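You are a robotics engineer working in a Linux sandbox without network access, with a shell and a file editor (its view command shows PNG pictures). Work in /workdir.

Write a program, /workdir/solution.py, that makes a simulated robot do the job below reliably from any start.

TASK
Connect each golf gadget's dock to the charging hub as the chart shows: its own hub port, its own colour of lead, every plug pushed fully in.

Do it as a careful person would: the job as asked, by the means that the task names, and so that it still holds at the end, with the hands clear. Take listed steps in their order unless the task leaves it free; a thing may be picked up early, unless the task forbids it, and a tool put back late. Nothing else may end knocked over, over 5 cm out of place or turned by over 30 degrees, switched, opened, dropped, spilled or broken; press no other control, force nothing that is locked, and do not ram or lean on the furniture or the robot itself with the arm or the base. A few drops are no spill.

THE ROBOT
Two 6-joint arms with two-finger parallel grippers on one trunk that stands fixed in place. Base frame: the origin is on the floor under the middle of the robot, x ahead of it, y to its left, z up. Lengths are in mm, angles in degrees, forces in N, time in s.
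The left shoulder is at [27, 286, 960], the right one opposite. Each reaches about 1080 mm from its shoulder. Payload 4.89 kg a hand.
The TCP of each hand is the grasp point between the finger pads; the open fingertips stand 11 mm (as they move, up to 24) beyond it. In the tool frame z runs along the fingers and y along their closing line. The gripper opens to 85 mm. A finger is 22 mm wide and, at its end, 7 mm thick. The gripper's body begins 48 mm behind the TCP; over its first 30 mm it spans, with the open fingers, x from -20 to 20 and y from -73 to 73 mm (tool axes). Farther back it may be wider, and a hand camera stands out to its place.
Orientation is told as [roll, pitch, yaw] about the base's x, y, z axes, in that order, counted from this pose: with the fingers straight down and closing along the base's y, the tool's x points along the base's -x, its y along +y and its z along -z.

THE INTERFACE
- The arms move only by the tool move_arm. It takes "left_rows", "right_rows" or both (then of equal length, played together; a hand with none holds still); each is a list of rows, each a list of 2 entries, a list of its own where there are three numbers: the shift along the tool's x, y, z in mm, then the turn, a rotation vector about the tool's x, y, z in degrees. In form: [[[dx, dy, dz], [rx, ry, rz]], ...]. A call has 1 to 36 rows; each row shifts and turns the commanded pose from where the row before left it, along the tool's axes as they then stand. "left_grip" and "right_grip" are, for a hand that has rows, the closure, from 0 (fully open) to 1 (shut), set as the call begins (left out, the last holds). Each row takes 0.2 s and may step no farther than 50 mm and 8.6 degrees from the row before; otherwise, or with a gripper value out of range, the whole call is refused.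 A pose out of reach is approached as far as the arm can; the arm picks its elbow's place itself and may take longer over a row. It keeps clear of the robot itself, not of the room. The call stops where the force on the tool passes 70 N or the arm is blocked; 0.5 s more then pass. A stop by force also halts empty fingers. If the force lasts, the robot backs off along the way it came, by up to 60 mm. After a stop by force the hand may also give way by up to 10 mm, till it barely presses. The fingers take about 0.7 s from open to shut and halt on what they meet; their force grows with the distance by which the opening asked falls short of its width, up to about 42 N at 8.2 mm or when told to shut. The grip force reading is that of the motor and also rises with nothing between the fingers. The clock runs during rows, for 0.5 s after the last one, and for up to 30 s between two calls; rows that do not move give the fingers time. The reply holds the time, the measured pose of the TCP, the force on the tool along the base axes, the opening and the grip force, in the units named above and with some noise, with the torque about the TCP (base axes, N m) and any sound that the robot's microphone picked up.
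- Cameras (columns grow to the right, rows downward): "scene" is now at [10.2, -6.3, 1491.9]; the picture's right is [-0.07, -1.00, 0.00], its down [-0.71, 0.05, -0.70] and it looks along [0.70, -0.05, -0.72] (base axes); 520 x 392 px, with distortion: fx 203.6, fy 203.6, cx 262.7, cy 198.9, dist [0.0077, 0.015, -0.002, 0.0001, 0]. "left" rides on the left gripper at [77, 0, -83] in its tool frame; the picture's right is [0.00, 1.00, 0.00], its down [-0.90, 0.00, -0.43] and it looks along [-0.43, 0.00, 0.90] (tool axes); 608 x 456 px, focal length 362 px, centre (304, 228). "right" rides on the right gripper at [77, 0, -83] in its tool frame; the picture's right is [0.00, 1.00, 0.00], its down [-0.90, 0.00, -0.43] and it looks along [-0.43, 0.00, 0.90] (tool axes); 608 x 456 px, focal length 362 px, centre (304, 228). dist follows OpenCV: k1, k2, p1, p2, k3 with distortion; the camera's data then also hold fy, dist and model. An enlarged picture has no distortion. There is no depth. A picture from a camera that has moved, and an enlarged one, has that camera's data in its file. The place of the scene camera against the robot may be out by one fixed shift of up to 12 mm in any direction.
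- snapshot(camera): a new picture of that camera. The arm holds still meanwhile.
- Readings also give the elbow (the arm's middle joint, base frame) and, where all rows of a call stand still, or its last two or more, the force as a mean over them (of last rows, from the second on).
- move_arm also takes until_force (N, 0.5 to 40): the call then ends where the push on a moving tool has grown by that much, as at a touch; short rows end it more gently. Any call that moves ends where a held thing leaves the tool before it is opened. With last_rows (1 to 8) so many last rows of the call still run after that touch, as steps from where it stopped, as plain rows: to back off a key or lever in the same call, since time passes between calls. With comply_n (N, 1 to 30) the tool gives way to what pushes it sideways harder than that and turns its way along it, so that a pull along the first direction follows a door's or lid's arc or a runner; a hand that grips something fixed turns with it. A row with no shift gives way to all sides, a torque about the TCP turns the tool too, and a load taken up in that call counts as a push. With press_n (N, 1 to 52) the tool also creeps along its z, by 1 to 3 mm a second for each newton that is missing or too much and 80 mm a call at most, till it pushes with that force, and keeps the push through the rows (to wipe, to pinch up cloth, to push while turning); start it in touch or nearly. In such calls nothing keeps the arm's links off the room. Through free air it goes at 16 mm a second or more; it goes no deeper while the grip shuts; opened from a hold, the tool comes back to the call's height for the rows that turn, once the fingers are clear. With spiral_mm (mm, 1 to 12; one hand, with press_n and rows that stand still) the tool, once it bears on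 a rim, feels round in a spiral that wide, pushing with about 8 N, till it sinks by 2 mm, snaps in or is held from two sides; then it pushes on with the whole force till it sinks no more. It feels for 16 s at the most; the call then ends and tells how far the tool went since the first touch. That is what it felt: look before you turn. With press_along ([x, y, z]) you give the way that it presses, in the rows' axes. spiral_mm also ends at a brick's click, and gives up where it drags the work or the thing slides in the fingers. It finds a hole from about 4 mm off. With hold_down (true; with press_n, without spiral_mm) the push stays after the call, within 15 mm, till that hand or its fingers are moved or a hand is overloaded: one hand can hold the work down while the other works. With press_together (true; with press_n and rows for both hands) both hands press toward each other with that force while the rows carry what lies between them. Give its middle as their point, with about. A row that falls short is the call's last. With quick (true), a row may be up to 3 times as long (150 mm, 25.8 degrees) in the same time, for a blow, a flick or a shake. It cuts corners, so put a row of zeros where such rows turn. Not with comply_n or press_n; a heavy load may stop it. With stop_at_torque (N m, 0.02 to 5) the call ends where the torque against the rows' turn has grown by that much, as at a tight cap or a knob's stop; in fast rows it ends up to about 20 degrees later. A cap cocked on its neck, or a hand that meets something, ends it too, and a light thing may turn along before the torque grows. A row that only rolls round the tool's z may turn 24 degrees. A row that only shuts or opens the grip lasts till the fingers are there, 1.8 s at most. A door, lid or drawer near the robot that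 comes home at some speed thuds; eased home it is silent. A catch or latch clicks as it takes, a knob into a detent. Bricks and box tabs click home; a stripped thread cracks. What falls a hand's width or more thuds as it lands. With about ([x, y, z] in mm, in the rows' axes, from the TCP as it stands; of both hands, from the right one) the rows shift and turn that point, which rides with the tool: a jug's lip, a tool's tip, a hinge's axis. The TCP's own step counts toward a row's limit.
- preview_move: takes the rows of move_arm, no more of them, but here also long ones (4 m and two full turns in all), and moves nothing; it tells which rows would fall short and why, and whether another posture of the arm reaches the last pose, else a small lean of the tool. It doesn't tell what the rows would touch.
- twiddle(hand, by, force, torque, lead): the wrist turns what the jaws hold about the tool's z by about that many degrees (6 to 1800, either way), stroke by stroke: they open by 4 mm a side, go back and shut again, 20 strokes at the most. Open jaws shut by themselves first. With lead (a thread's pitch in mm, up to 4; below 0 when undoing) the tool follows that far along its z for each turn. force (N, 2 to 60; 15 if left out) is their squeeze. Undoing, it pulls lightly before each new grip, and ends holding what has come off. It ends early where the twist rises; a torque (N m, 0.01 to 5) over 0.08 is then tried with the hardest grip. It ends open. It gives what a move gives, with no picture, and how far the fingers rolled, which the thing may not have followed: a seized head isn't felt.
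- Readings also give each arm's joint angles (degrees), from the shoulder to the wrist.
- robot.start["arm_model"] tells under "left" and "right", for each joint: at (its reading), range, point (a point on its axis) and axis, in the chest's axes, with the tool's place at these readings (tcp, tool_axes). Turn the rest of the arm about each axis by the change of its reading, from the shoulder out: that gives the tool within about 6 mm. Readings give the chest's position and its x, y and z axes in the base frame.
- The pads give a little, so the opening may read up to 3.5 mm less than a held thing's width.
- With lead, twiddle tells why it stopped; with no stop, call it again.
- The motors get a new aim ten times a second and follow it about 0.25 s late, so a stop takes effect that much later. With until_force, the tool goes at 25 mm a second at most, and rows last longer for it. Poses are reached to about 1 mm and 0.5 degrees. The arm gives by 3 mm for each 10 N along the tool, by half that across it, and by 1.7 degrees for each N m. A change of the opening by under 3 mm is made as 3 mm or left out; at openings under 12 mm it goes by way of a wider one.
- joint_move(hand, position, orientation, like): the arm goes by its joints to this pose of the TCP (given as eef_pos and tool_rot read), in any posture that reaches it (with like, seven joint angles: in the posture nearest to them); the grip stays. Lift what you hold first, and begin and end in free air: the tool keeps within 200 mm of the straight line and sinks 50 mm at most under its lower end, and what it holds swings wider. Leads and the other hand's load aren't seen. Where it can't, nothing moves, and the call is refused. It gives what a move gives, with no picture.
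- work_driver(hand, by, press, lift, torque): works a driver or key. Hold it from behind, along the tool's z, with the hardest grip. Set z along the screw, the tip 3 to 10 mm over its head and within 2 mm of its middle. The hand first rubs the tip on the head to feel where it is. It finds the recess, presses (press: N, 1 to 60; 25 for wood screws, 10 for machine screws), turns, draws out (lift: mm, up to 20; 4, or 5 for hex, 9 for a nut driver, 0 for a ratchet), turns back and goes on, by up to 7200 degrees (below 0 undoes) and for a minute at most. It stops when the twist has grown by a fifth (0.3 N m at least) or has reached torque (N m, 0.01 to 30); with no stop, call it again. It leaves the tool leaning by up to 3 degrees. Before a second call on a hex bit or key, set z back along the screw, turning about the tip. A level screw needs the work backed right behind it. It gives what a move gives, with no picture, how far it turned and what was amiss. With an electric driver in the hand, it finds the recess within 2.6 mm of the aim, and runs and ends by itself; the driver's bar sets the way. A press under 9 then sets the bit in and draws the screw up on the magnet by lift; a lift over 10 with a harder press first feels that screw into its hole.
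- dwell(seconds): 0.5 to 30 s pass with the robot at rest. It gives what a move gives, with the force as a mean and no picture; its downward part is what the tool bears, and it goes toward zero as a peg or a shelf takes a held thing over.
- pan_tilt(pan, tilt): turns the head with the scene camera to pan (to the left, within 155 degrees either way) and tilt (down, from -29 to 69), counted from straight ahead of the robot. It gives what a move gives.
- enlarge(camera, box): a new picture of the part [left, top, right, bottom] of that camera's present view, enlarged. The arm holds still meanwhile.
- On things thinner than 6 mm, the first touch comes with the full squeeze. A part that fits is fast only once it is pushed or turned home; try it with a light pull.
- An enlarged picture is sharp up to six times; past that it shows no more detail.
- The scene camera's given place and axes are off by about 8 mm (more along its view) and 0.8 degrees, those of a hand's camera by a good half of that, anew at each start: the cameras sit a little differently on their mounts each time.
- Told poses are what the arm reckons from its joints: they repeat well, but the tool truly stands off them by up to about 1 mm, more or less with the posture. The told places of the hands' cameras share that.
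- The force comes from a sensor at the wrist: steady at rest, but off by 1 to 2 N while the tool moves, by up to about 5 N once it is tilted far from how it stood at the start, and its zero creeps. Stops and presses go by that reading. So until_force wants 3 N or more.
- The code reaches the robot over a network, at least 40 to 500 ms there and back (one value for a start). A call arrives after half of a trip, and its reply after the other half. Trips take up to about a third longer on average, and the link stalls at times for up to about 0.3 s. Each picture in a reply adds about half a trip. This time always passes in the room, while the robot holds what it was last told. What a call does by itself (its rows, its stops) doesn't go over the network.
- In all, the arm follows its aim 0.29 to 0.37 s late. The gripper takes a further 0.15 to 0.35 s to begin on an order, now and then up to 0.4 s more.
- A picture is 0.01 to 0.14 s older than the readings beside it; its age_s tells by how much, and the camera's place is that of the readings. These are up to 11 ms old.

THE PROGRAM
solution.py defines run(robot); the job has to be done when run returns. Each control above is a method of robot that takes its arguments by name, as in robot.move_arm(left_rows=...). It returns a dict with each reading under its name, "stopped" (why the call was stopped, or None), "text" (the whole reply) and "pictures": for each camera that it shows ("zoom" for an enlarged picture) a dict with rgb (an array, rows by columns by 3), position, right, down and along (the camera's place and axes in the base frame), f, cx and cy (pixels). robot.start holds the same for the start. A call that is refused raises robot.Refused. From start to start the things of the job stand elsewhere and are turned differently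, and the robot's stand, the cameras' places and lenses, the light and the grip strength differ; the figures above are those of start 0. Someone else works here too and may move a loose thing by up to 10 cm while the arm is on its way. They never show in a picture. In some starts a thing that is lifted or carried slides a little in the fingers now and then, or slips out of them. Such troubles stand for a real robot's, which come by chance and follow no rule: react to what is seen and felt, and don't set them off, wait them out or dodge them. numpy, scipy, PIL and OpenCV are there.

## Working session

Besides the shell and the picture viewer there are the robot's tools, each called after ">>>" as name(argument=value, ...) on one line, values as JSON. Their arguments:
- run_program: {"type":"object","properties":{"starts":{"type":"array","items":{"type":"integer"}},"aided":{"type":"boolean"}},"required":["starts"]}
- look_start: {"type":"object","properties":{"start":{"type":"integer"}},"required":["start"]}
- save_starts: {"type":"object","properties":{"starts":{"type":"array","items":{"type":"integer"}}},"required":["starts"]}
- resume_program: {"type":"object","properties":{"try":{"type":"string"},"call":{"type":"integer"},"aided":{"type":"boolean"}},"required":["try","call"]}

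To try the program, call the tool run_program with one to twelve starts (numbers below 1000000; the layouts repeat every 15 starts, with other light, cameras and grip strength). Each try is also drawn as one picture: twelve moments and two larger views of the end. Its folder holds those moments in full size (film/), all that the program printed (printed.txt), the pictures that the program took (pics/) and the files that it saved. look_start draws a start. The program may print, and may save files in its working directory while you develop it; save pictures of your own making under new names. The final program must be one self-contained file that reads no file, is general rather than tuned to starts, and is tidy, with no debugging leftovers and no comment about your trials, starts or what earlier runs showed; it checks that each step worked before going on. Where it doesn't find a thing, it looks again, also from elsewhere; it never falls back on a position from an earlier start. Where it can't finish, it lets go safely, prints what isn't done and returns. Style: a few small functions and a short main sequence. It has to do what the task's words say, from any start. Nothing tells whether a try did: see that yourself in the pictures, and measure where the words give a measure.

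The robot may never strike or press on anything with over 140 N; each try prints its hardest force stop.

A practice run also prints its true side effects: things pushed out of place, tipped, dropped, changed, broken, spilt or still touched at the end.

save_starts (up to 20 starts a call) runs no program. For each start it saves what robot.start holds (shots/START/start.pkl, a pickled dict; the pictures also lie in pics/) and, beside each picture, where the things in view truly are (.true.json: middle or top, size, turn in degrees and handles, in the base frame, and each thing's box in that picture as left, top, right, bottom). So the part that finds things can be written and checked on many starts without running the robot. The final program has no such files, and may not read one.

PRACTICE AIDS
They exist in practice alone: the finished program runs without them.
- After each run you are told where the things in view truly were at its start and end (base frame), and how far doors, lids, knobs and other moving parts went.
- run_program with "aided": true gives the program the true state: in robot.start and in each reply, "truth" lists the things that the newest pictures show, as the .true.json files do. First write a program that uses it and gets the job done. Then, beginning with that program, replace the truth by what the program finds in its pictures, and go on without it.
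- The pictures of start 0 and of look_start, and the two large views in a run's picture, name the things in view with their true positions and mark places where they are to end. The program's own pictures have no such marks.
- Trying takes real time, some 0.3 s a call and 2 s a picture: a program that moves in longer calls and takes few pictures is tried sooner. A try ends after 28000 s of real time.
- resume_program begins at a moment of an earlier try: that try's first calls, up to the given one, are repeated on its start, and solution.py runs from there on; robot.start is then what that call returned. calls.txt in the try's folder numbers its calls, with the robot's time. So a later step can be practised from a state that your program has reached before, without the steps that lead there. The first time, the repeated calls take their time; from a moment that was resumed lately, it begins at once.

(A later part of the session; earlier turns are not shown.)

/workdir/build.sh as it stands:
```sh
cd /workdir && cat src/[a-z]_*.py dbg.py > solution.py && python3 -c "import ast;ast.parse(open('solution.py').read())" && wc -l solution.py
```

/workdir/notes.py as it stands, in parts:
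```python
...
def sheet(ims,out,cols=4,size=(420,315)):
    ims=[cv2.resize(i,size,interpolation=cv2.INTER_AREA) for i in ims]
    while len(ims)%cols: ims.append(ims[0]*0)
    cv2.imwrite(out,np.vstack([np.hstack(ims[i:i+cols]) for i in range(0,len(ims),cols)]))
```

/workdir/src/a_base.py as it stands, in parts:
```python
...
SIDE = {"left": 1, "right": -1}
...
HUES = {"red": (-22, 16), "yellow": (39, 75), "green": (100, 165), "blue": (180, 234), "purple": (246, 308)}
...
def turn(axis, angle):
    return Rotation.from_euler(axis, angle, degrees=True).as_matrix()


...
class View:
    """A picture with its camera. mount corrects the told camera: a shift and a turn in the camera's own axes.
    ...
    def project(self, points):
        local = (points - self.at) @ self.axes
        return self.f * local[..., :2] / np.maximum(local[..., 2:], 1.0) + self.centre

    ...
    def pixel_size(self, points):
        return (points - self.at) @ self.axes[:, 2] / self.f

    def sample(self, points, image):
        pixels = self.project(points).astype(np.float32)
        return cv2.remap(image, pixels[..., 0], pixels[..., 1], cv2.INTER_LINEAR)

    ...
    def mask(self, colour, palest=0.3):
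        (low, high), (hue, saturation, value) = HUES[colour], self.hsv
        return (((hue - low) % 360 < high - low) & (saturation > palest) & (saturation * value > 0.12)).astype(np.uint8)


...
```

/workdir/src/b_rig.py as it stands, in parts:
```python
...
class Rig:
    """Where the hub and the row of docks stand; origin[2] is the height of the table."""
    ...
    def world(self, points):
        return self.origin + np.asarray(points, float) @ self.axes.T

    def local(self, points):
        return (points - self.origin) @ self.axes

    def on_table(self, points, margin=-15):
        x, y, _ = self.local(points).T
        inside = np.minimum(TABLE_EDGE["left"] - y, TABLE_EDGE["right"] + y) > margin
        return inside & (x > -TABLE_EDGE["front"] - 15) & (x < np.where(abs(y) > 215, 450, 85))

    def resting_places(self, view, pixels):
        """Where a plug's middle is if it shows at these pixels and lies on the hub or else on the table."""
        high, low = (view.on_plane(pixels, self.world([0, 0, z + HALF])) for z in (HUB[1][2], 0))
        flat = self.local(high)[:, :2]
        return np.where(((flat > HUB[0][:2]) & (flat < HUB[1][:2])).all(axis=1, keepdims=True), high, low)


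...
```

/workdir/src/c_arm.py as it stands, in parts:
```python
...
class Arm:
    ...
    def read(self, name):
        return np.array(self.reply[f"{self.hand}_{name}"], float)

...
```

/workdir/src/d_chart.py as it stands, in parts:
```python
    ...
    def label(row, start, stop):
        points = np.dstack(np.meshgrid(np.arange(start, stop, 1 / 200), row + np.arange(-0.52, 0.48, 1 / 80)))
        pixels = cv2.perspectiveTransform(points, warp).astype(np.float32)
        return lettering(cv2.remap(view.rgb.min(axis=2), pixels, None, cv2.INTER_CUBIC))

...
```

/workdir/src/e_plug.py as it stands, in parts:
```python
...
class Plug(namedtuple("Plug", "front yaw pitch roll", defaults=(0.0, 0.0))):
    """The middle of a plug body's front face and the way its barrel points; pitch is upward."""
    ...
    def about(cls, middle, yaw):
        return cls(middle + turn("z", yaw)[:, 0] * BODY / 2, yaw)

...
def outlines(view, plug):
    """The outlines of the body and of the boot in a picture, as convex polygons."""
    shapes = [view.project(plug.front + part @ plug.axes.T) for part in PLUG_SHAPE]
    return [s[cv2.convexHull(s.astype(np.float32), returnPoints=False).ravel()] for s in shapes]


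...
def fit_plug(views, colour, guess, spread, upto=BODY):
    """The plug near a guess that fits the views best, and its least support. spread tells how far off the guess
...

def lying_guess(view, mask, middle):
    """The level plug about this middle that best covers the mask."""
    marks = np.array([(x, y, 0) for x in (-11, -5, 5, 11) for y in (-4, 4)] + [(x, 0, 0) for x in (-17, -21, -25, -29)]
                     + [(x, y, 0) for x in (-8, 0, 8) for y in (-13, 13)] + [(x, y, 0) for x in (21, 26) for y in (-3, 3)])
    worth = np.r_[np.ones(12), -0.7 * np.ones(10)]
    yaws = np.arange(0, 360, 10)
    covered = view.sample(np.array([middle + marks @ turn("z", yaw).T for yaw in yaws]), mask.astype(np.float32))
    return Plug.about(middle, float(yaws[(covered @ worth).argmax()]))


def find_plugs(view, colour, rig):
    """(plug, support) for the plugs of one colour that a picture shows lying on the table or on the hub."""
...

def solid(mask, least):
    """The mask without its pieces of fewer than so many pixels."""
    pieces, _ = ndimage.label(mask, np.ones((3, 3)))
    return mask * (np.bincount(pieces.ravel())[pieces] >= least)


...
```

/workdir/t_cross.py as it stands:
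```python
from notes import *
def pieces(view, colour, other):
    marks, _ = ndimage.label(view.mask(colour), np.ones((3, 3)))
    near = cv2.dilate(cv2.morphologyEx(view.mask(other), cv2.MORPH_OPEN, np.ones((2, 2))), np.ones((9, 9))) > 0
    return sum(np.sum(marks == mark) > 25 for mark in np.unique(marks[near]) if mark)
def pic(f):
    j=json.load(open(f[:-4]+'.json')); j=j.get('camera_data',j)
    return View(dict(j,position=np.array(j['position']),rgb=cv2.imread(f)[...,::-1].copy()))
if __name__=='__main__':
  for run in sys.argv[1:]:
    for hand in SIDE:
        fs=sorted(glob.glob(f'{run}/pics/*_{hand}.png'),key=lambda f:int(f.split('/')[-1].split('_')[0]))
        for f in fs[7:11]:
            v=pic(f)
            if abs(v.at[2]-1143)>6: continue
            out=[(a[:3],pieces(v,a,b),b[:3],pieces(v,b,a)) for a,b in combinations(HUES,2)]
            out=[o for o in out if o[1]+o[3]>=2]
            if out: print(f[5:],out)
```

View /workdir/v/ov.png

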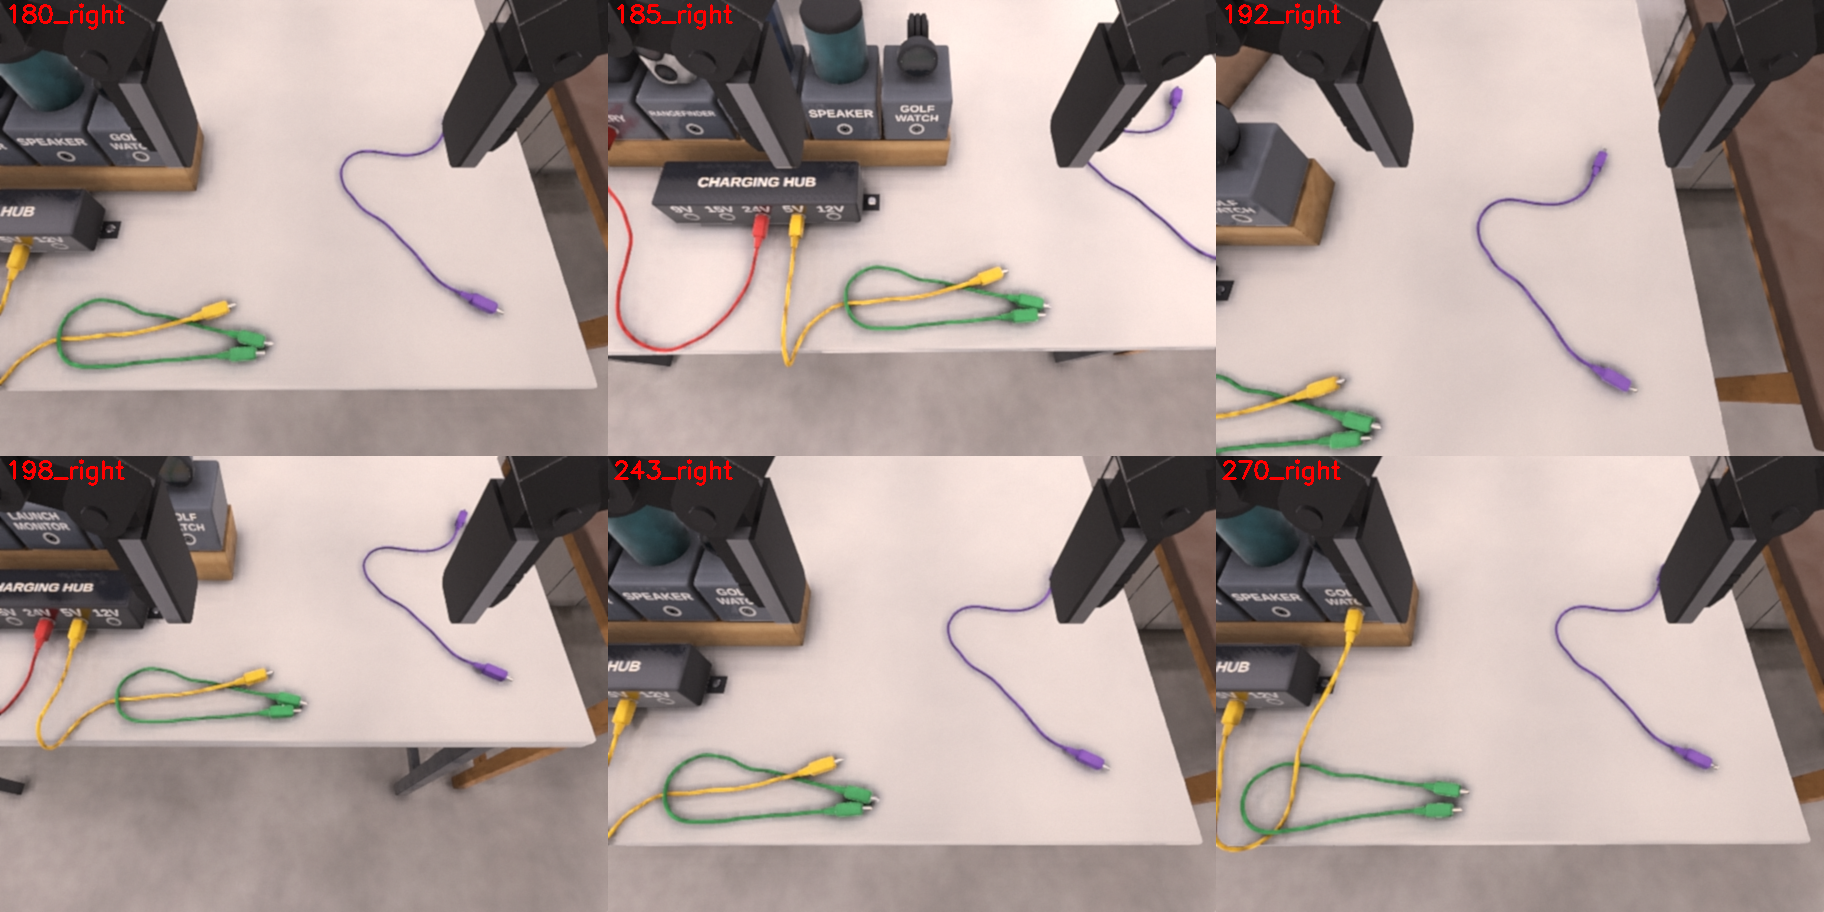

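```bash
cd /workdir && sed -n 18,20p runs/024_start102/debug.txt | cut -c1-200; sed -n 32,34p runs/024_start102/debug.txt | cut -c1-200; cat > t_two.py <<'EOF'
from t_cross import *
import re
L=[l for l in open('runs/024_start102/debug.txt') if l.startswith('[')]
nums=[float(x) for x in re.findall(r'-?\d+\.?\d*',L[1])]
rig=Rig(nums[:3],nums[3]); mount=np.array(nums[4:10])
ims=[]
for n in ('180_right','185_right','192_right','198_right','243_right','270_right'):
    v=pic(f'runs/024_start102/pics/{n}.png'); v=View(v.picture,mount)
    c=v.project(rig.world([-105,-285,6])).astype(int)
    sl=np.s_[max(c[1]-40,0):c[1]+40,max(c[0]-50,0):c[0]+50]
    row=[v.rgb[sl][...,::-1]]+[np.dstack([v.mask('green',p)[sl]*255]*3) for p in (0.3,0.45,0.55)]
    ims.append(np.hstack([cv2.resize(r,(300,240),interpolation=cv2.INTER_NEAREST) for r in row]))
    print(n,[(rig.local(p.middle).round(),round(p.yaw),round(s,2)) for p,s in find_plugs(v,'green',rig)])
cv2.imwrite('v/m1.png',np.vstack(ims[:4]))
EOF
python3 t_two.py
```

```text
  #18 t=48 l 16 ft_grip=0.0 [663.7, 416.9, 1058.2] [-0.3, 0.0, -0.6] F [-0.3, -0.4, 0.0] w 85.1  
[739.7, 44.7, 740.0] -0.3 [0.1, 1.6, -2.7, -0.1, -0.2, -0.0] [8, 9, 8, 8, 8, 7]
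  #19 t=52 r 17 ht_grip=0.0 [622.3, 39.6, 929.2] [-0.3, -21.8, -0.7] F [0.7, 0.8, -0.7] w 85.1  
  #31 t=89 r 16 ht_grip=0.0 [659.3, -326.8, 1056.3] [0.6, 0.0, -0.1] F [0.4, -0.2, -0.1] w 85.1  
[740.3, 44.3, 738.9] -0.1 [7.4, 2.4, -4.5, 0.4, -0.5, -0.1] [9, 7, 8, 7, 7, 8]
  #32 t=92 l 12 ft_grip=0.0 [633.1, 51.5, 1044.9] [-0.2, -26.1, 0.1] F [-0.2, -1.5, 0.7] w 85.1  
180_right []
185_right []
192_right []
198_right []
243_right []
270_right [(array([-117., -280.,    6.]), 273, 0.99), (array([ -96., -287.,    6.]), 261, 1.0)]
```

View /workdir/v/m1.png

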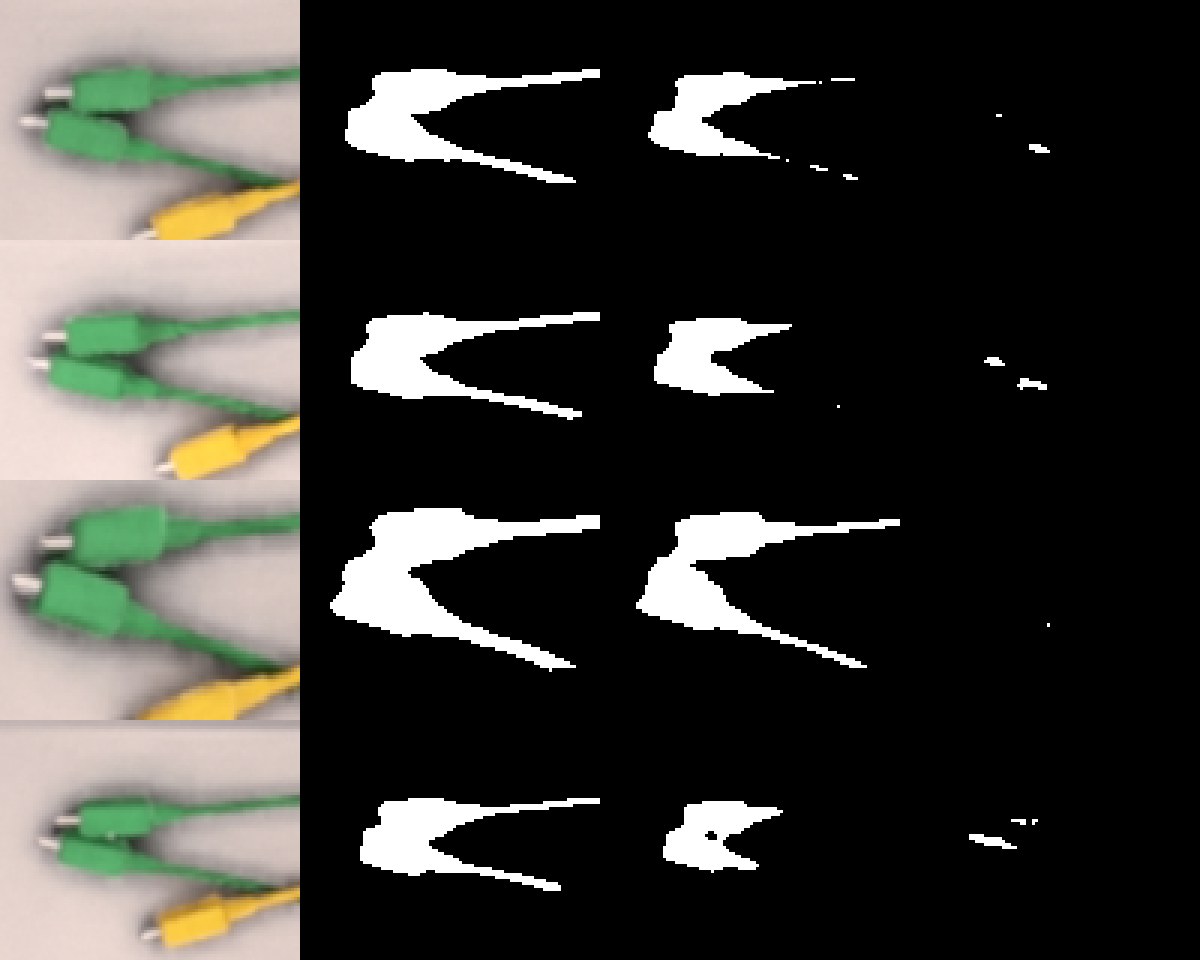

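```bash
cd /workdir && cat ed.py && python3 - <<'EOF'
import re
s=open('src/e_plug.py').read()
a=s.index('def lying_guess'); b=s.index('def solid(')
new='''def lying_plug(view, colour, middle):
    """(plug, support) for the level plug about this middle that best explains the picture."""
    marks = np.array([(x, y, 0) for x in (-11, -5, 5, 11) for y in (-4, 4)] + [(x, 0, 0) for x in (-17, -21, -25, -29)]
                     + [(x, y, 0) for x in (-8, 0, 8) for y in (-13, 13)] + [(x, y, 0) for x in (21, 26) for y in (-3, 3)])
    worth = np.r_[np.ones(12), -0.7 * np.ones(10)]
    yaws = np.arange(0.0, 360, 10)
    covered = view.sample(np.array([middle + marks @ turn("z", yaw).T for yaw in yaws]), view.mask(colour).astype(np.float32))
    guesses = [Plug.about(middle, yaws[(covered @ worth).argmax()] + flip) for flip in (0, 180)]
    return max((fit_plug([view], colour, guess, (8, 8, 0.2, 20, 1, 2)) for guess in guesses), key=lambda fit: fit[1])


def thick_patches(view, colour, rig):
    """The pixels of each patch of a colour that is too thick for a cord."""
    depth = cv2.distanceTransform(view.mask(colour), cv2.DIST_L2, cv2.DIST_MASK_PRECISE)
    rows, columns = np.nonzero(depth > 2)
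    depth[rows, columns] *= view.pixel_size(rig.resting_places(view, np.column_stack([columns, rows])))
    patches, count = ndimage.label((depth > 4.3) & cv2.erode(view.mask(colour), None).astype(bool), np.ones((3, 3)))
    return [np.argwhere(patches == patch)[:, ::-1] for patch in range(1, count + 1)]


def find_plugs(view, colour, rig):
    """(plug, support) for the plugs of one colour that a picture shows lying on the table or on the hub.
    A large patch that is no single plug is tried in several places, as it may be two plugs that touch."""
    found = []
    for pixels in thick_patches(view, colour, rig):
        middle, *parts = rig.resting_places(view, np.vstack([pixels.mean(axis=0), pixels[::len(pixels) // 8 + 1]]))
        area = len(pixels) * view.pixel_size(middle) ** 2
        if 6 < area < 1000 and rig.on_table(middle):
            fits = [lying_plug(view, colour, middle)]
            if fits[0][1] < 0.7 and area > 200:
                fits += [lying_plug(view, colour, part) for part in parts]
            for plug, share in sorted(fits, key=lambda fit: -fit[1]):
                if share > 0.66 and all(np.linalg.norm(plug.middle - other.middle) > 10 for other, _ in found):
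                    found.append((plug, share))
    return found


'''
new=new.replace('''    depth = cv2.distanceTransform(view.mask(colour), cv2.DIST_L2, cv2.DIST_MASK_PRECISE)
    rows, columns = np.nonzero(depth > 2)
    depth[rows, columns] *= view.pixel_size(rig.resting_places(view, np.column_stack([columns, rows])))
    patches, count = ndimage.label((depth > 4.3) & cv2.erode(view.mask(colour), None).astype(bool), np.ones((3, 3)))
''','''    depth = cv2.distanceTransform(view.mask(colour), cv2.DIST_L2, cv2.DIST_MASK_PRECISE)
    thick = depth > 2
    thick[thick] = depth[thick] * view.pixel_size(rig.resting_places(view, np.argwhere(thick)[:, ::-1])) > 4.3
    patches, count = ndimage.label(thick, np.ones((3, 3)))
''')
open('src/e_plug.py','w').write(s[:a]+new+s[b:])
EOF
python3 t_two.py; nproc
```

```text
def sub(path, old, new, count=1):
    s=open(path).read(); assert s.count(old)>=1, (path, old[:60]); assert count!=1 or s.count(old)==1, ("many", old[:60])
    open(path,'w').write(s.replace(old,new))
def between(path, a, b, new):
    s=open(path).read(); i=s.index(a); j=s.index(b,i) if b else len(s)
    open(path,'w').write(s[:i]+new+s[j:])
180_right [(array([-115., -300.,    6.]), 276, 0.85), (array([-101., -308.,    6.]), 255, 0.84)]
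185_right [(array([-101., -308.,    6.]), 255, 0.82), (array([-115., -300.,    6.]), 274, 0.78)]
192_right [(array([-101., -308.,    6.]), 254, 0.82), (array([-116., -300.,    5.]), 274, 0.81)]
198_right [(array([-101., -308.,    6.]), 256, 0.82), (array([-115., -301.,    6.]), 276, 0.8)]
243_right [(array([-101., -308.,    6.]), 256, 0.84), (array([-115., -300.,    6.]), 276, 0.84)]
270_right [(array([-117., -280.,    6.]), 273, 0.99), (array([ -96., -287.,    6.]), 261, 1.0)]
2
```

```bash
cd /workdir && cat > t_two2.py <<'EOF'
from t_cross import *
import re,time
old={}; exec(''.join(open(f).read() for f in sorted(glob.glob('/workdir/bak/src_024/[a-z]_*.py'))),old)
ims=[]; tn=to=0; cnt=0; tot=0
for run in sys.argv[2:]:
    L=[l for l in open(run+'/debug.txt') if l.startswith('[')]
    for hand,l in zip(SIDE,L):
        nums=[float(x) for x in re.findall(r'-?\d+\.?\d*',l)]
        rig=Rig(nums[:3],nums[3]); mount=np.array(nums[4:10])
        fs=sorted(glob.glob(f'{run}/pics/*_{hand}.png'),key=lambda f:int(f.split('/')[-1].split('_')[0]))
        for f in fs[8::2]:
            v=View(pic(f).picture,mount); cnt+=1
            for c in HUES:
                t=time.process_time(); a=find_plugs(v,c,rig); tn+=time.process_time()-t
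                t=time.process_time(); b=old['find_plugs'](v,c,rig); to+=time.process_time()-t
                tot+=len(b)
                for kind,x,y in (('NEW',a,b),('LOST',b,a)):
                    for p,s in x:
                        if all(np.linalg.norm(p.middle-q.middle)>3 for q,_ in y):
                            print(kind,f[5:],c,rig.local(p.middle).round(),round(p.yaw),round(s,2),flush=True)
                            im=v.rgb.copy(); cc=v.project(p.middle).astype(int); im=np.pad(im,((60,60),(60,60),(0,0)))[cc[1]+20:cc[1]+100,cc[0]+10:cc[0]+110]
                            im=cv2.resize(im,(300,240),interpolation=cv2.INTER_CUBIC)
                            for o in outlines(v,p): cv2.polylines(im,[((o-cc+[50.5,40.5])*3).round().astype(np.int32)],True,(0,255,255),1)
                            im=np.ascontiguousarray(im[::-1,::-1,::-1]); cv2.putText(im,f"{kind} {f[9:-4].replace('/pics/',' ')} {s:.2f}",(3,16),0,0.5,(0,0,255),1); ims.append(im)
print(cnt,'pics',tot,'plugs; cpu new',tn,'old',to)
sheet(ims[:30],sys.argv[1],6,(300,240))
EOF
(OMP_NUM_THREADS=1 python3 t_two2.py v/m1.png runs/024_start* > o1.txt 2>&1 &) ; OMP_NUM_THREADS=1 python3 t_two2.py v/m2.png runs/023_start* > o2.txt 2>&1; sleep 20; cat o1.txt o2.txt
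```

```text
NEW 024_start102/pics/185_right.png green [-101. -308.    6.] 255 0.82
NEW 024_start102/pics/185_right.png green [-115. -300.    6.] 274 0.78
NEW 024_start102/pics/198_right.png green [-101. -308.    6.] 256 0.82
NEW 024_start102/pics/198_right.png green [-115. -301.    6.] 276 0.8
NEW 024_start102/pics/206_right.png green [-101. -308.    7.] 256 0.82
NEW 024_start102/pics/206_right.png green [-115. -301.    7.] 275 0.79
NEW 024_start102/pics/219_right.png green [-101. -307.    6.] 255 0.83
NEW 024_start102/pics/219_right.png green [-115. -300.    6.] 277 0.79
NEW 024_start102/pics/228_right.png green [-102. -308.    6.] 255 0.82
NEW 024_start102/pics/228_right.png green [-115. -301.    6.] 276 0.78
NEW 024_start102/pics/240_right.png green [-101. -308.    7.] 256 0.82
NEW 024_start102/pics/240_right.png green [-116. -300.    6.] 276 0.79
NEW 024_start85/pics/204_right.png yellow [ -8. -30.   7.] 361 0.66
NEW 024_start86/pics/397_right.png blue [ -4. -72.   6.] 370 0.79
LOST 024_start86/pics/397_right.png blue [ -9. -73.   7.] 173 0.67
NEW 023_start84/pics/209_right.png yellow [ -8. -30.   7.] 1 0.67
152 pics 503 plugs; cpu new 173.0224952160005 old 137.62592123399975
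```

```bash
cd /workdir && sh build.sh && cp -r src bak/src_025
```

```text
1208 solution.py
```

>>> run_program(starts=[102,156,155,162,164,159,151,161,171,177,170,179], aided=false)

```text
start 102: the program ran to its end; ended at 1251 s after 490 calls; force stops 0; side effects: none; picture: runs/025_start102/film.png
truly, at the start (base frame, mm): red lead middle [850.0, 308.0, 743.0]; red plug middle [750.0, 262.0, 746.0], turned -74.0 degrees; red plug middle [764.0, 217.0, 746.0], turned -74.0 degrees; green lead middle [778.0, -277.0, 743.0]; green plug middle [665.0, -228.0, 746.0], turned -103.0 degrees; green plug middle [655.0, -274.0, 746.0], turned -103.0 degrees; blue lead middle [805.0, 408.0, 743.0]; blue plug middle [684.0, 426.0, 746.0], turned -88.0 degrees; blue plug middle [686.0, 379.0, 746.0], turned -88.0 degrees; purple lead middle [757.0, -166.0, 743.0]; purple plug middle [641.0, -128.0, 746.0], turned -67.0 degrees; purple plug middle [659.0, -171.0, 746.0], turned -67.0 degrees; yellow lead middle [828.0, -315.0, 743.0]; yellow plug middle [706.0, -312.0, 747.0], turned -78.0 degrees; yellow plug middle [713.0, -358.0, 746.0], turned -81.0 degrees
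truly, at the end (base frame, mm): red lead middle [666.0, 140.0, 765.0]; red plug middle [725.0, 44.0, 761.0], turned 89.0 degrees; red plug middle [810.0, 213.0, 816.0], turned 90.0 degrees; green lead middle [659.0, 127.0, 773.0]; green plug middle [810.0, 116.0, 816.0], turned 90.0 degrees; green plug middle [724.0, 128.0, 761.0], turned -90.0 degrees; blue lead middle [666.0, 31.0, 763.0]; blue plug middle [725.0, -40.0, 761.0], turned 90.0 degrees; blue plug middle [810.0, 30.0, 816.0], turned 90.0 degrees; purple lead middle [673.0, -23.0, 767.0]; purple plug middle [725.0, 86.0, 761.0], turned 90.0 degrees; purple plug middle [810.0, -56.0, 816.0], turned -90.0 degrees; yellow lead middle [662.0, -82.0, 765.0]; yellow plug middle [810.0, -139.0, 816.0], turned 133.0 degrees; yellow plug middle [724.0, 2.0, 761.0], turned 90.0 degrees
All leads are connected.

start 156: the program ran to its end; ended at 1129 s after 404 calls; force stops 0; side effects: none; picture: runs/025_start156/film.png
truly, at the start (base frame, mm): red lead middle [853.0, 322.0, 743.0]; red plug middle [730.0, 322.0, 746.0], turned -79.0 degrees; red plug middle [739.0, 276.0, 746.0], turned -79.0 degrees; green lead middle [803.0, -228.0, 743.0]; green plug middle [680.0, -243.0, 746.0], turned -64.0 degrees; green plug middle [700.0, -285.0, 746.0], turned -64.0 degrees; blue lead middle [958.0, 456.0, 743.0]; blue plug middle [836.0, 467.0, 746.0], turned -85.0 degrees; purple lead middle [834.0, -207.0, 745.0]; purple plug middle [748.0, -115.0, 746.0], turned -106.0 degrees; purple plug middle [735.0, -160.0, 746.0], turned -106.0 degrees; yellow lead middle [796.0, -391.0, 743.0]; yellow plug middle [678.0, -423.0, 746.0], turned -64.0 degrees; yellow plug middle [699.0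, -465.0, 746.0], turned -64.0 degrees
truly, at the end (base frame, mm): red lead middle [670.0, 161.0, 764.0]; red plug middle [810.0, 213.0, 816.0], turned -90.0 degrees; green lead middle [670.0, 84.0, 771.0]; green plug middle [724.0, 128.0, 761.0], turned -90.0 degrees; blue lead middle [665.0, 29.0, 763.0]; blue plug middle [725.0, -40.0, 761.0], turned 90.0 degrees; blue plug middle [810.0, 30.0, 816.0], turned 90.0 degrees; purple lead middle [682.0, -14.0, 786.0]; purple plug middle [810.0, -56.0, 816.0], turned -90.0 degrees; purple plug middle [725.0, 86.0, 762.0], turned 178.0 degrees; yellow lead middle [662.0, -96.0, 765.0]; yellow plug middle [810.0, -139.0, 816.0], turned 90.0 degrees; yellow plug middle [725.0, 2.0, 761.0], turned 91.0 degrees
All leads are connected.

start 155: the program ran to its end; ended at 1245 s after 400 calls; force stops 0; side effects: none; picture: runs/025_start155/film.png
truly, at the start (base frame, mm): red lead middle [773.0, 408.0, 743.0]; red plug middle [655.0, 377.0, 746.0], turned -63.0 degrees; red plug middle [674.0, 334.0, 746.0], turned -64.0 degrees; green lead middle [776.0, -226.0, 746.0]; green plug middle [654.0, -198.0, 746.0], turned -84.0 degrees; green plug middle [659.0, -245.0, 746.0], turned -84.0 degrees; blue lead middle [834.0, 430.0, 744.0]; blue plug middle [733.0, 489.0, 746.0], turned -106.0 degrees; blue plug middle [706.0, 444.0, 747.0], turned -105.0 degrees; purple lead middle [852.0, -220.0, 743.0]; purple plug middle [782.0, -120.0, 746.0], turned -100.0 degrees; purple plug middle [774.0, -166.0, 746.0], turned -100.0 degrees; yellow lead middle [766.0, -268.0, 743.0]; yellow plug middle [656.0, -323.0, 746.0], turned -53.0 degrees; yellow plug middle [685.0, -360.0, 746.0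], turned -53.0 degrees
truly, at the end (base frame, mm): red lead middle [671.0, 161.0, 764.0]; red plug middle [810.0, 213.0, 816.0], turned -90.0 degrees; green lead middle [658.0, 119.0, 774.0]; green plug middle [725.0, 128.0, 761.0], turned 90.0 degrees; blue lead middle [671.0, 36.0, 762.0]; blue plug middle [725.0, -40.0, 761.0], turned -90.0 degrees; purple lead middle [684.0, -7.0, 774.0]; purple plug middle [810.0, -56.0, 816.0], turned 90.0 degrees; purple plug middle [725.0, 86.0, 761.0], turned -152.0 degrees; yellow lead middle [669.0, -103.0, 764.0]; yellow plug middle [725.0, 2.0, 761.0], turned 90.0 degrees; yellow plug middle [810.0, -139.0, 816.0], turned -90.0 degrees
All leads are connected.

start 162: the program ran to its end; ended at 947 s after 368 calls; force stops 0; side effects: none; picture: runs/025_start162/film.png
truly, at the start (base frame, mm): red lead middle [850.0, 308.0, 743.0]; red plug middle [750.0, 262.0, 746.0], turned -74.0 degrees; red plug middle [764.0, 217.0, 746.0], turned -74.0 degrees; green lead middle [778.0, -277.0, 743.0]; green plug middle [665.0, -228.0, 746.0], turned -103.0 degrees; green plug middle [655.0, -274.0, 746.0], turned -103.0 degrees; blue lead middle [805.0, 408.0, 743.0]; blue plug middle [684.0, 426.0, 746.0], turned -88.0 degrees; blue plug middle [686.0, 379.0, 746.0], turned -88.0 degrees; purple lead middle [757.0, -166.0, 743.0]; purple plug middle [641.0, -128.0, 746.0], turned -67.0 degrees; purple plug middle [659.0, -171.0, 746.0], turned -67.0 degrees; yellow lead middle [828.0, -315.0, 743.0]; yellow plug middle [706.0, -312.0, 747.0], turned -78.0 degrees; yellow plug middle [713.0, -358.0, 746.0], turned -81.0 degrees
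truly, at the end (base frame, mm): red lead middle [667.0, 138.0, 764.0]; red plug middle [810.0, 213.0, 816.0], turned 90.0 degrees; green lead middle [666.0, 155.0, 777.0]; green plug middle [725.0, 128.0, 761.0], turned 90.0 degrees; blue lead middle [666.0, 32.0, 762.0]; blue plug middle [725.0, -40.0, 761.0], turned 90.0 degrees; purple lead middle [671.0, -18.0, 767.0]; purple plug middle [725.0, 86.0, 761.0], turned 90.0 degrees; purple plug middle [809.0, -56.0, 815.0], turned -90.0 degrees; yellow lead middle [672.0, -108.0, 764.0]; yellow plug middle [810.0, -139.0, 816.0], turned 90.0 degrees; yellow plug middle [725.0, 2.0, 761.0], turned -90.0 degrees
All leads are connected.

start 164: the program ran to its end; ended at 970 s after 387 calls; force stops 0; side effects: none; picture: runs/025_start164/film.png
truly, at the start (base frame, mm): red lead middle [818.0, 347.0, 743.0]; red plug middle [697.0, 381.0, 746.0], turned -85.0 degrees; red plug middle [702.0, 334.0, 746.0], turned -85.0 degrees; green lead middle [760.0, -359.0, 743.0]; green plug middle [650.0, -311.0, 746.0], turned -108.0 degrees; green plug middle [635.0, -356.0, 746.0], turned -108.0 degrees; blue lead middle [891.0, 430.0, 743.0]; blue plug middle [769.0, 431.0, 746.0], turned -80.0 degrees; blue plug middle [777.0, 385.0, 746.0], turned -80.0 degrees; purple lead middle [816.0, -83.0, 764.0]; purple plug middle [764.0, -138.0, 746.0], turned -82.0 degrees; purple plug middle [770.0, -184.0, 746.0], turned -82.0 degrees; yellow lead middle [858.0, -304.0, 743.0]; yellow plug middle [736.0, -294.0, 746.0], turned -84.0 degrees; yellow plug middle [741.0, -341.0, 746.0], turned -84.0 degrees
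truly, at the end (base frame, mm): red lead middle [668.0, 165.0, 764.0]; red plug middle [725.0, 44.0, 761.0], turned 89.0 degrees; red plug middle [810.0, 213.0, 816.0], turned 90.0 degrees; green lead middle [672.0, 78.0, 768.0]; green plug middle [725.0, 128.0, 761.0], turned -90.0 degrees; green plug middle [810.0, 116.0, 816.0], turned -112.0 degrees; blue lead middle [668.0, 35.0, 763.0]; blue plug middle [725.0, -40.0, 761.0], turned 90.0 degrees; blue plug middle [810.0, 30.0, 816.0], turned 90.0 degrees; purple lead middle [684.0, -24.0, 763.0]; purple plug middle [810.0, -56.0, 816.0], turned 89.0 degrees; purple plug middle [724.0, 86.0, 762.0], turned -90.0 degrees; yellow lead middle [662.0, -96.0, 765.0]; yellow plug middle [810.0, -139.0, 816.0], turned 90.0 degrees; yellow plug middle [725.0, 2.0, 761.0], turned 91.0 degrees
All leads are connected.

start 159: the program ran to its end; ended at 903 s after 339 calls; force stops 0; side effects: none; picture: runs/025_start159/film.png
truly, at the start (base frame, mm): red lead middle [782.0, 280.0, 743.0]; red plug middle [668.0, 246.0, 746.0], turned -70.0 degrees; red plug middle [685.0, 202.0, 746.0], turned -70.0 degrees; green lead middle [761.0, -206.0, 743.0]; green plug middle [649.0, -245.0, 746.0], turned -58.0 degrees; green plug middle [675.0, -285.0, 746.0], turned -58.0 degrees; blue lead middle [879.0, 408.0, 743.0]; blue plug middle [770.0, 464.0, 746.0], turned -106.0 degrees; blue plug middle [756.0, 419.0, 746.0], turned -106.0 degrees; purple lead middle [775.0, -205.0, 745.0]; purple plug middle [660.0, -152.0, 746.0], turned -84.0 degrees; purple plug middle [665.0, -199.0, 747.0], turned -84.0 degrees; yellow lead middle [881.0, -362.0, 743.0]; yellow plug middle [769.0,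 -411.0, 746.0], turned -55.0 degrees; yellow plug middle [796.0, -450.0, 746.0], turned -55.0 degrees
truly, at the end (base frame, mm): red lead middle [671.0, 162.0, 765.0]; red plug middle [810.0, 213.0, 816.0], turned -90.0 degrees; green lead middle [661.0, 111.0, 776.0]; green plug middle [725.0, 128.0, 761.0], turned -90.0 degrees; blue lead middle [669.0, 36.0, 764.0]; blue plug middle [725.0, -40.0, 761.0], turned 90.0 degrees; purple lead middle [659.0, 7.0, 769.0]; purple plug middle [810.0, -56.0, 816.0], turned 90.0 degrees; purple plug middle [725.0, 86.0, 761.0], turned 90.0 degrees; yellow lead middle [662.0, -96.0, 765.0]; yellow plug middle [810.0, -139.0, 816.0], turned 90.0 degrees; yellow plug middle [725.0, 2.0, 761.0], turned 91.0 degrees
All leads are connected.

start 151: the program ran to its end; ended at 812 s after 328 calls; force stops 0; side effects: none; picture: runs/025_start151/film.png
truly, at the start (base frame, mm): red lead middle [850.0, 181.0, 743.0]; red plug middle [743.0, 169.0, 746.0], turned -95.0 degrees; red plug middle [739.0, 122.0, 746.0], turned -95.0 degrees; green lead middle [804.0, -345.0, 743.0]; green plug middle [691.0, -392.0, 746.0], turned -56.0 degrees; green plug middle [717.0, -431.0, 746.0], turned -56.0 degrees; blue lead middle [831.0, 315.0, 743.0]; blue plug middle [714.0, 279.0, 746.0], turned -62.0 degrees; blue plug middle [736.0, 238.0, 746.0], turned -62.0 degrees; purple lead middle [817.0, -320.0, 745.0]; purple plug middle [702.0, -273.0, 746.0], turned -96.0 degrees; purple plug middle [697.0, -320.0, 746.0], turned -96.0 degrees; yellow lead middle [884.0, -521.0, 743.0]; yellow plug middle [762.0, -504.0, 746.0], turned -87.0 degrees; yellow plug middle [765.0, -551.0, 746.0], turned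 -87.0 degrees
truly, at the end (base frame, mm): red lead middle [727.0, 61.0, 765.0]; red plug middle [860.0, 113.0, 816.0], turned -51.0 degrees; green lead middle [709.0, 26.0, 776.0]; green plug middle [775.0, 28.0, 761.0], turned 90.0 degrees; blue lead middle [716.0, -70.0, 762.0]; blue plug middle [775.0, -140.0, 761.0], turned 90.0 degrees; purple lead middle [718.0, -118.0, 764.0]; purple plug middle [775.0, -14.0, 761.0], turned 90.0 degrees; purple plug middle [860.0, -156.0, 816.0], turned -90.0 degrees; yellow lead middle [712.0, -197.0, 765.0]; yellow plug middle [860.0, -239.0, 816.0], turned 90.0 degrees; yellow plug middle [775.0, -98.0, 761.0], turned 91.0 degrees
All leads are connected.

start 161: the program ran to its end; ended at 1105 s after 416 calls; force stops 0; side effects: none; picture: runs/025_start161/film.png
truly, at the start (base frame, mm): red lead middle [1000.0, 270.0, 743.0]; red plug middle [891.0, 327.0, 746.0], turned -107.0 degrees; red plug middle [878.0, 282.0, 746.0], turned -106.0 degrees; green lead middle [767.0, -305.0, 745.0]; green plug middle [653.0, -260.0, 746.0], turned -69.0 degrees; green plug middle [670.0, -304.0, 746.0], turned -69.0 degrees; blue lead middle [994.0, 392.0, 743.0]; blue plug middle [877.0, 428.0, 746.0], turned -96.0 degrees; blue plug middle [872.0, 381.0, 746.0], turned -96.0 degrees; purple lead middle [958.0, -250.0, 743.0]; purple plug middle [834.0, -208.0, 746.0], turned -103.0 degrees; purple plug middle [845.0, -256.0, 746.0], turned -99.0 degrees; yellow lead middle [946.0, -326.0, 743.0]; yellow plug middle [828.0, -295.0, 746.0], turned -93.0 degrees; yellow plug middle [823.0, -343.0, 746.0], turned -93.0 degrees
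truly, at the end (base frame, mm): red lead middle [670.0, 160.0, 766.0]; red plug middle [810.0, 213.0, 816.0], turned -90.0 degrees; green lead middle [686.0, 69.0, 769.0]; green plug middle [725.0, 128.0, 761.0], turned 90.0 degrees; blue lead middle [674.0, 41.0, 763.0]; blue plug middle [725.0, -40.0, 761.0], turned -90.0 degrees; purple lead middle [665.0, -16.0, 768.0]; purple plug middle [725.0, 86.0, 761.0], turned -90.0 degrees; purple plug middle [810.0, -56.0, 816.0], turned -89.0 degrees; yellow lead middle [662.0, -97.0, 764.0]; yellow plug middle [810.0, -139.0, 815.0], turned 90.0 degrees; yellow plug middle [725.0, 2.0, 761.0], turned 91.0 degrees
All leads are connected.

start 171: the program ran to its end; ended at 1185 s after 412 calls; force stops 0; side effects: none; picture: runs/025_start171/film.png
truly, at the start (base frame, mm): red lead middle [853.0, 322.0, 743.0]; red plug middle [730.0, 322.0, 746.0], turned -79.0 degrees; red plug middle [739.0, 276.0, 746.0], turned -79.0 degrees; green lead middle [803.0, -228.0, 743.0]; green plug middle [680.0, -243.0, 746.0], turned -64.0 degrees; green plug middle [700.0, -285.0, 746.0], turned -64.0 degrees; blue lead middle [958.0, 456.0, 743.0]; purple lead middle [834.0, -207.0, 745.0]; purple plug middle [748.0, -115.0, 746.0], turned -106.0 degrees; purple plug middle [735.0, -160.0, 746.0], turned -106.0 degrees; yellow lead middle [796.0, -391.0, 743.0]; yellow plug middle [678.0, -423.0, 746.0], turned -64.0 degrees; yellow plug middle [699.0, -465.0, 746.0], turned -64.0 degrees
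truly, at the end (base frame, mm): red lead middle [670.0, 161.0, 764.0]; red plug middle [810.0, 213.0, 816.0], turned -90.0 degrees; green lead middle [670.0, 84.0, 772.0]; green plug middle [725.0, 128.0, 761.0], turned -90.0 degrees; blue lead middle [664.0, 28.0, 763.0]; blue plug middle [724.0, -40.0, 761.0], turned 90.0 degrees; purple lead middle [679.0, -11.0, 783.0]; purple plug middle [810.0, -56.0, 816.0], turned -90.0 degrees; purple plug middle [725.0, 86.0, 761.0], turned -139.0 degrees; yellow lead middle [662.0, -97.0, 765.0]; yellow plug middle [810.0, -139.0, 816.0], turned 90.0 degrees; yellow plug middle [724.0, 2.0, 761.0], turned 91.0 degrees
All leads are connected.

start 177: the program ran to its end; ended at 1071 s after 385 calls; force stops 0; side effects: none; picture: runs/025_start177/film.png
truly, at the start (base frame, mm): red lead middle [850.0, 308.0, 743.0]; red plug middle [750.0, 262.0, 746.0], turned -74.0 degrees; red plug middle [764.0, 217.0, 746.0], turned -74.0 degrees; green lead middle [778.0, -277.0, 743.0]; green plug middle [665.0, -228.0, 746.0], turned -103.0 degrees; green plug middle [655.0, -274.0, 746.0], turned -103.0 degrees; blue lead middle [805.0, 408.0, 743.0]; blue plug middle [684.0, 426.0, 746.0], turned -88.0 degrees; blue plug middle [686.0, 379.0, 746.0], turned -88.0 degrees; purple lead middle [757.0, -166.0, 743.0]; purple plug middle [641.0, -128.0, 746.0], turned -67.0 degrees; purple plug middle [659.0, -171.0, 746.0], turned -67.0 degrees; yellow lead middle [828.0, -315.0, 743.0]; yellow plug middle [706.0, -312.0, 747.0], turned -78.0 degrees; yellow plug middle [713.0, -358.0, 746.0], turned -81.0 degrees
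truly, at the end (base frame, mm): red lead middle [666.0, 139.0, 766.0]; red plug middle [810.0, 213.0, 816.0], turned 90.0 degrees; green lead middle [659.0, 116.0, 767.0]; green plug middle [810.0, 116.0, 816.0], turned 90.0 degrees; green plug middle [725.0, 128.0, 761.0], turned 80.0 degrees; blue lead middle [665.0, 29.0, 762.0]; blue plug middle [725.0, -40.0, 761.0], turned 90.0 degrees; purple lead middle [674.0, -25.0, 765.0]; purple plug middle [725.0, 86.0, 761.0], turned 90.0 degrees; purple plug middle [810.0, -56.0, 816.0], turned -90.0 degrees; yellow lead middle [663.0, -98.0, 766.0]; yellow plug middle [810.0, -139.0, 816.0], turned 90.0 degrees; yellow plug middle [725.0, 2.0, 761.0], turned 91.0 degrees
All leads are connected.

start 170: the program ran to its end; ended at 1096 s after 408 calls; force stops 0; side effects: none; picture: runs/025_start170/film.png
truly, at the start (base frame, mm): red lead middle [773.0, 408.0, 743.0]; red plug middle [655.0, 377.0, 746.0], turned -63.0 degrees; red plug middle [674.0, 334.0, 746.0], turned -64.0 degrees; green lead middle [776.0, -226.0, 746.0]; green plug middle [654.0, -198.0, 746.0], turned -84.0 degrees; green plug middle [659.0, -245.0, 746.0], turned -84.0 degrees; blue lead middle [834.0, 430.0, 744.0]; blue plug middle [733.0, 489.0, 746.0], turned -106.0 degrees; blue plug middle [706.0, 444.0, 747.0], turned -105.0 degrees; purple lead middle [852.0, -220.0, 743.0]; purple plug middle [782.0, -120.0, 746.0], turned -100.0 degrees; purple plug middle [774.0, -166.0, 746.0], turned -100.0 degrees; yellow lead middle [766.0, -268.0, 743.0]; yellow plug middle [656.0, -323.0, 746.0], turned -53.0 degrees; yellow plug middle [685.0, -360.0, 746.0], turned -53.0 degrees
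truly, at the end (base frame, mm): red lead middle [672.0, 161.0, 764.0]; red plug middle [810.0, 213.0, 816.0], turned -90.0 degrees; green lead middle [659.0, 118.0, 774.0]; green plug middle [725.0, 128.0, 761.0], turned 90.0 degrees; blue lead middle [670.0, 34.0, 762.0]; blue plug middle [725.0, -40.0, 761.0], turned -90.0 degrees; purple lead middle [705.0, -29.0, 788.0]; purple plug middle [810.0, -56.0, 816.0], turned -90.0 degrees; purple plug middle [725.0, 86.0, 761.0], turned -105.0 degrees; yellow lead middle [662.0, -96.0, 765.0]; yellow plug middle [810.0, -139.0, 816.0], turned 90.0 degrees; yellow plug middle [724.0, 2.0, 760.0], turned 91.0 degrees
All leads are connected.

start 179: the program ran to its end; ended at 1012 s after 390 calls; force stops 0; side effects: none; picture: runs/025_start179/film.png
truly, at the start (base frame, mm): red lead middle [818.0, 347.0, 743.0]; red plug middle [697.0, 381.0, 746.0], turned -85.0 degrees; red plug middle [702.0, 334.0, 746.0], turned -85.0 degrees; green lead middle [760.0, -359.0, 743.0]; green plug middle [650.0, -311.0, 746.0], turned -108.0 degrees; green plug middle [635.0, -356.0, 746.0], turned -108.0 degrees; blue lead middle [891.0, 430.0, 743.0]; blue plug middle [769.0, 431.0, 746.0], turned -80.0 degrees; blue plug middle [777.0, 385.0, 746.0], turned -80.0 degrees; purple lead middle [816.0, -83.0, 764.0]; purple plug middle [764.0, -138.0, 746.0], turned -82.0 degrees; purple plug middle [770.0, -184.0, 746.0], turned -82.0 degrees; yellow lead middle [858.0, -304.0, 743.0]; yellow plug middle [736.0, -294.0, 746.0], turned -84.0 degrees; yellow plug middle [741.0, -341.0, 746.0], turned -84.0 degrees
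truly, at the end (base frame, mm): red lead middle [678.0, 158.0, 769.0]; red plug middle [810.0, 213.0, 816.0], turned -135.0 degrees; red plug middle [725.0, 44.0, 761.0], turned 89.0 degrees; green lead middle [674.0, 76.0, 770.0]; green plug middle [725.0, 128.0, 761.0], turned -90.0 degrees; blue lead middle [671.0, 37.0, 765.0]; blue plug middle [725.0, -40.0, 761.0], turned 90.0 degrees; purple lead middle [683.0, -21.0, 761.0]; purple plug middle [810.0, -56.0, 816.0], turned 90.0 degrees; purple plug middle [725.0, 86.0, 761.0], turned -90.0 degrees; yellow lead middle [662.0, -95.0, 765.0]; yellow plug middle [810.0, -139.0, 816.0], turned 90.0 degrees; yellow plug middle [725.0, 2.0, 761.0], turned 90.0 degrees
All leads are connected.
```

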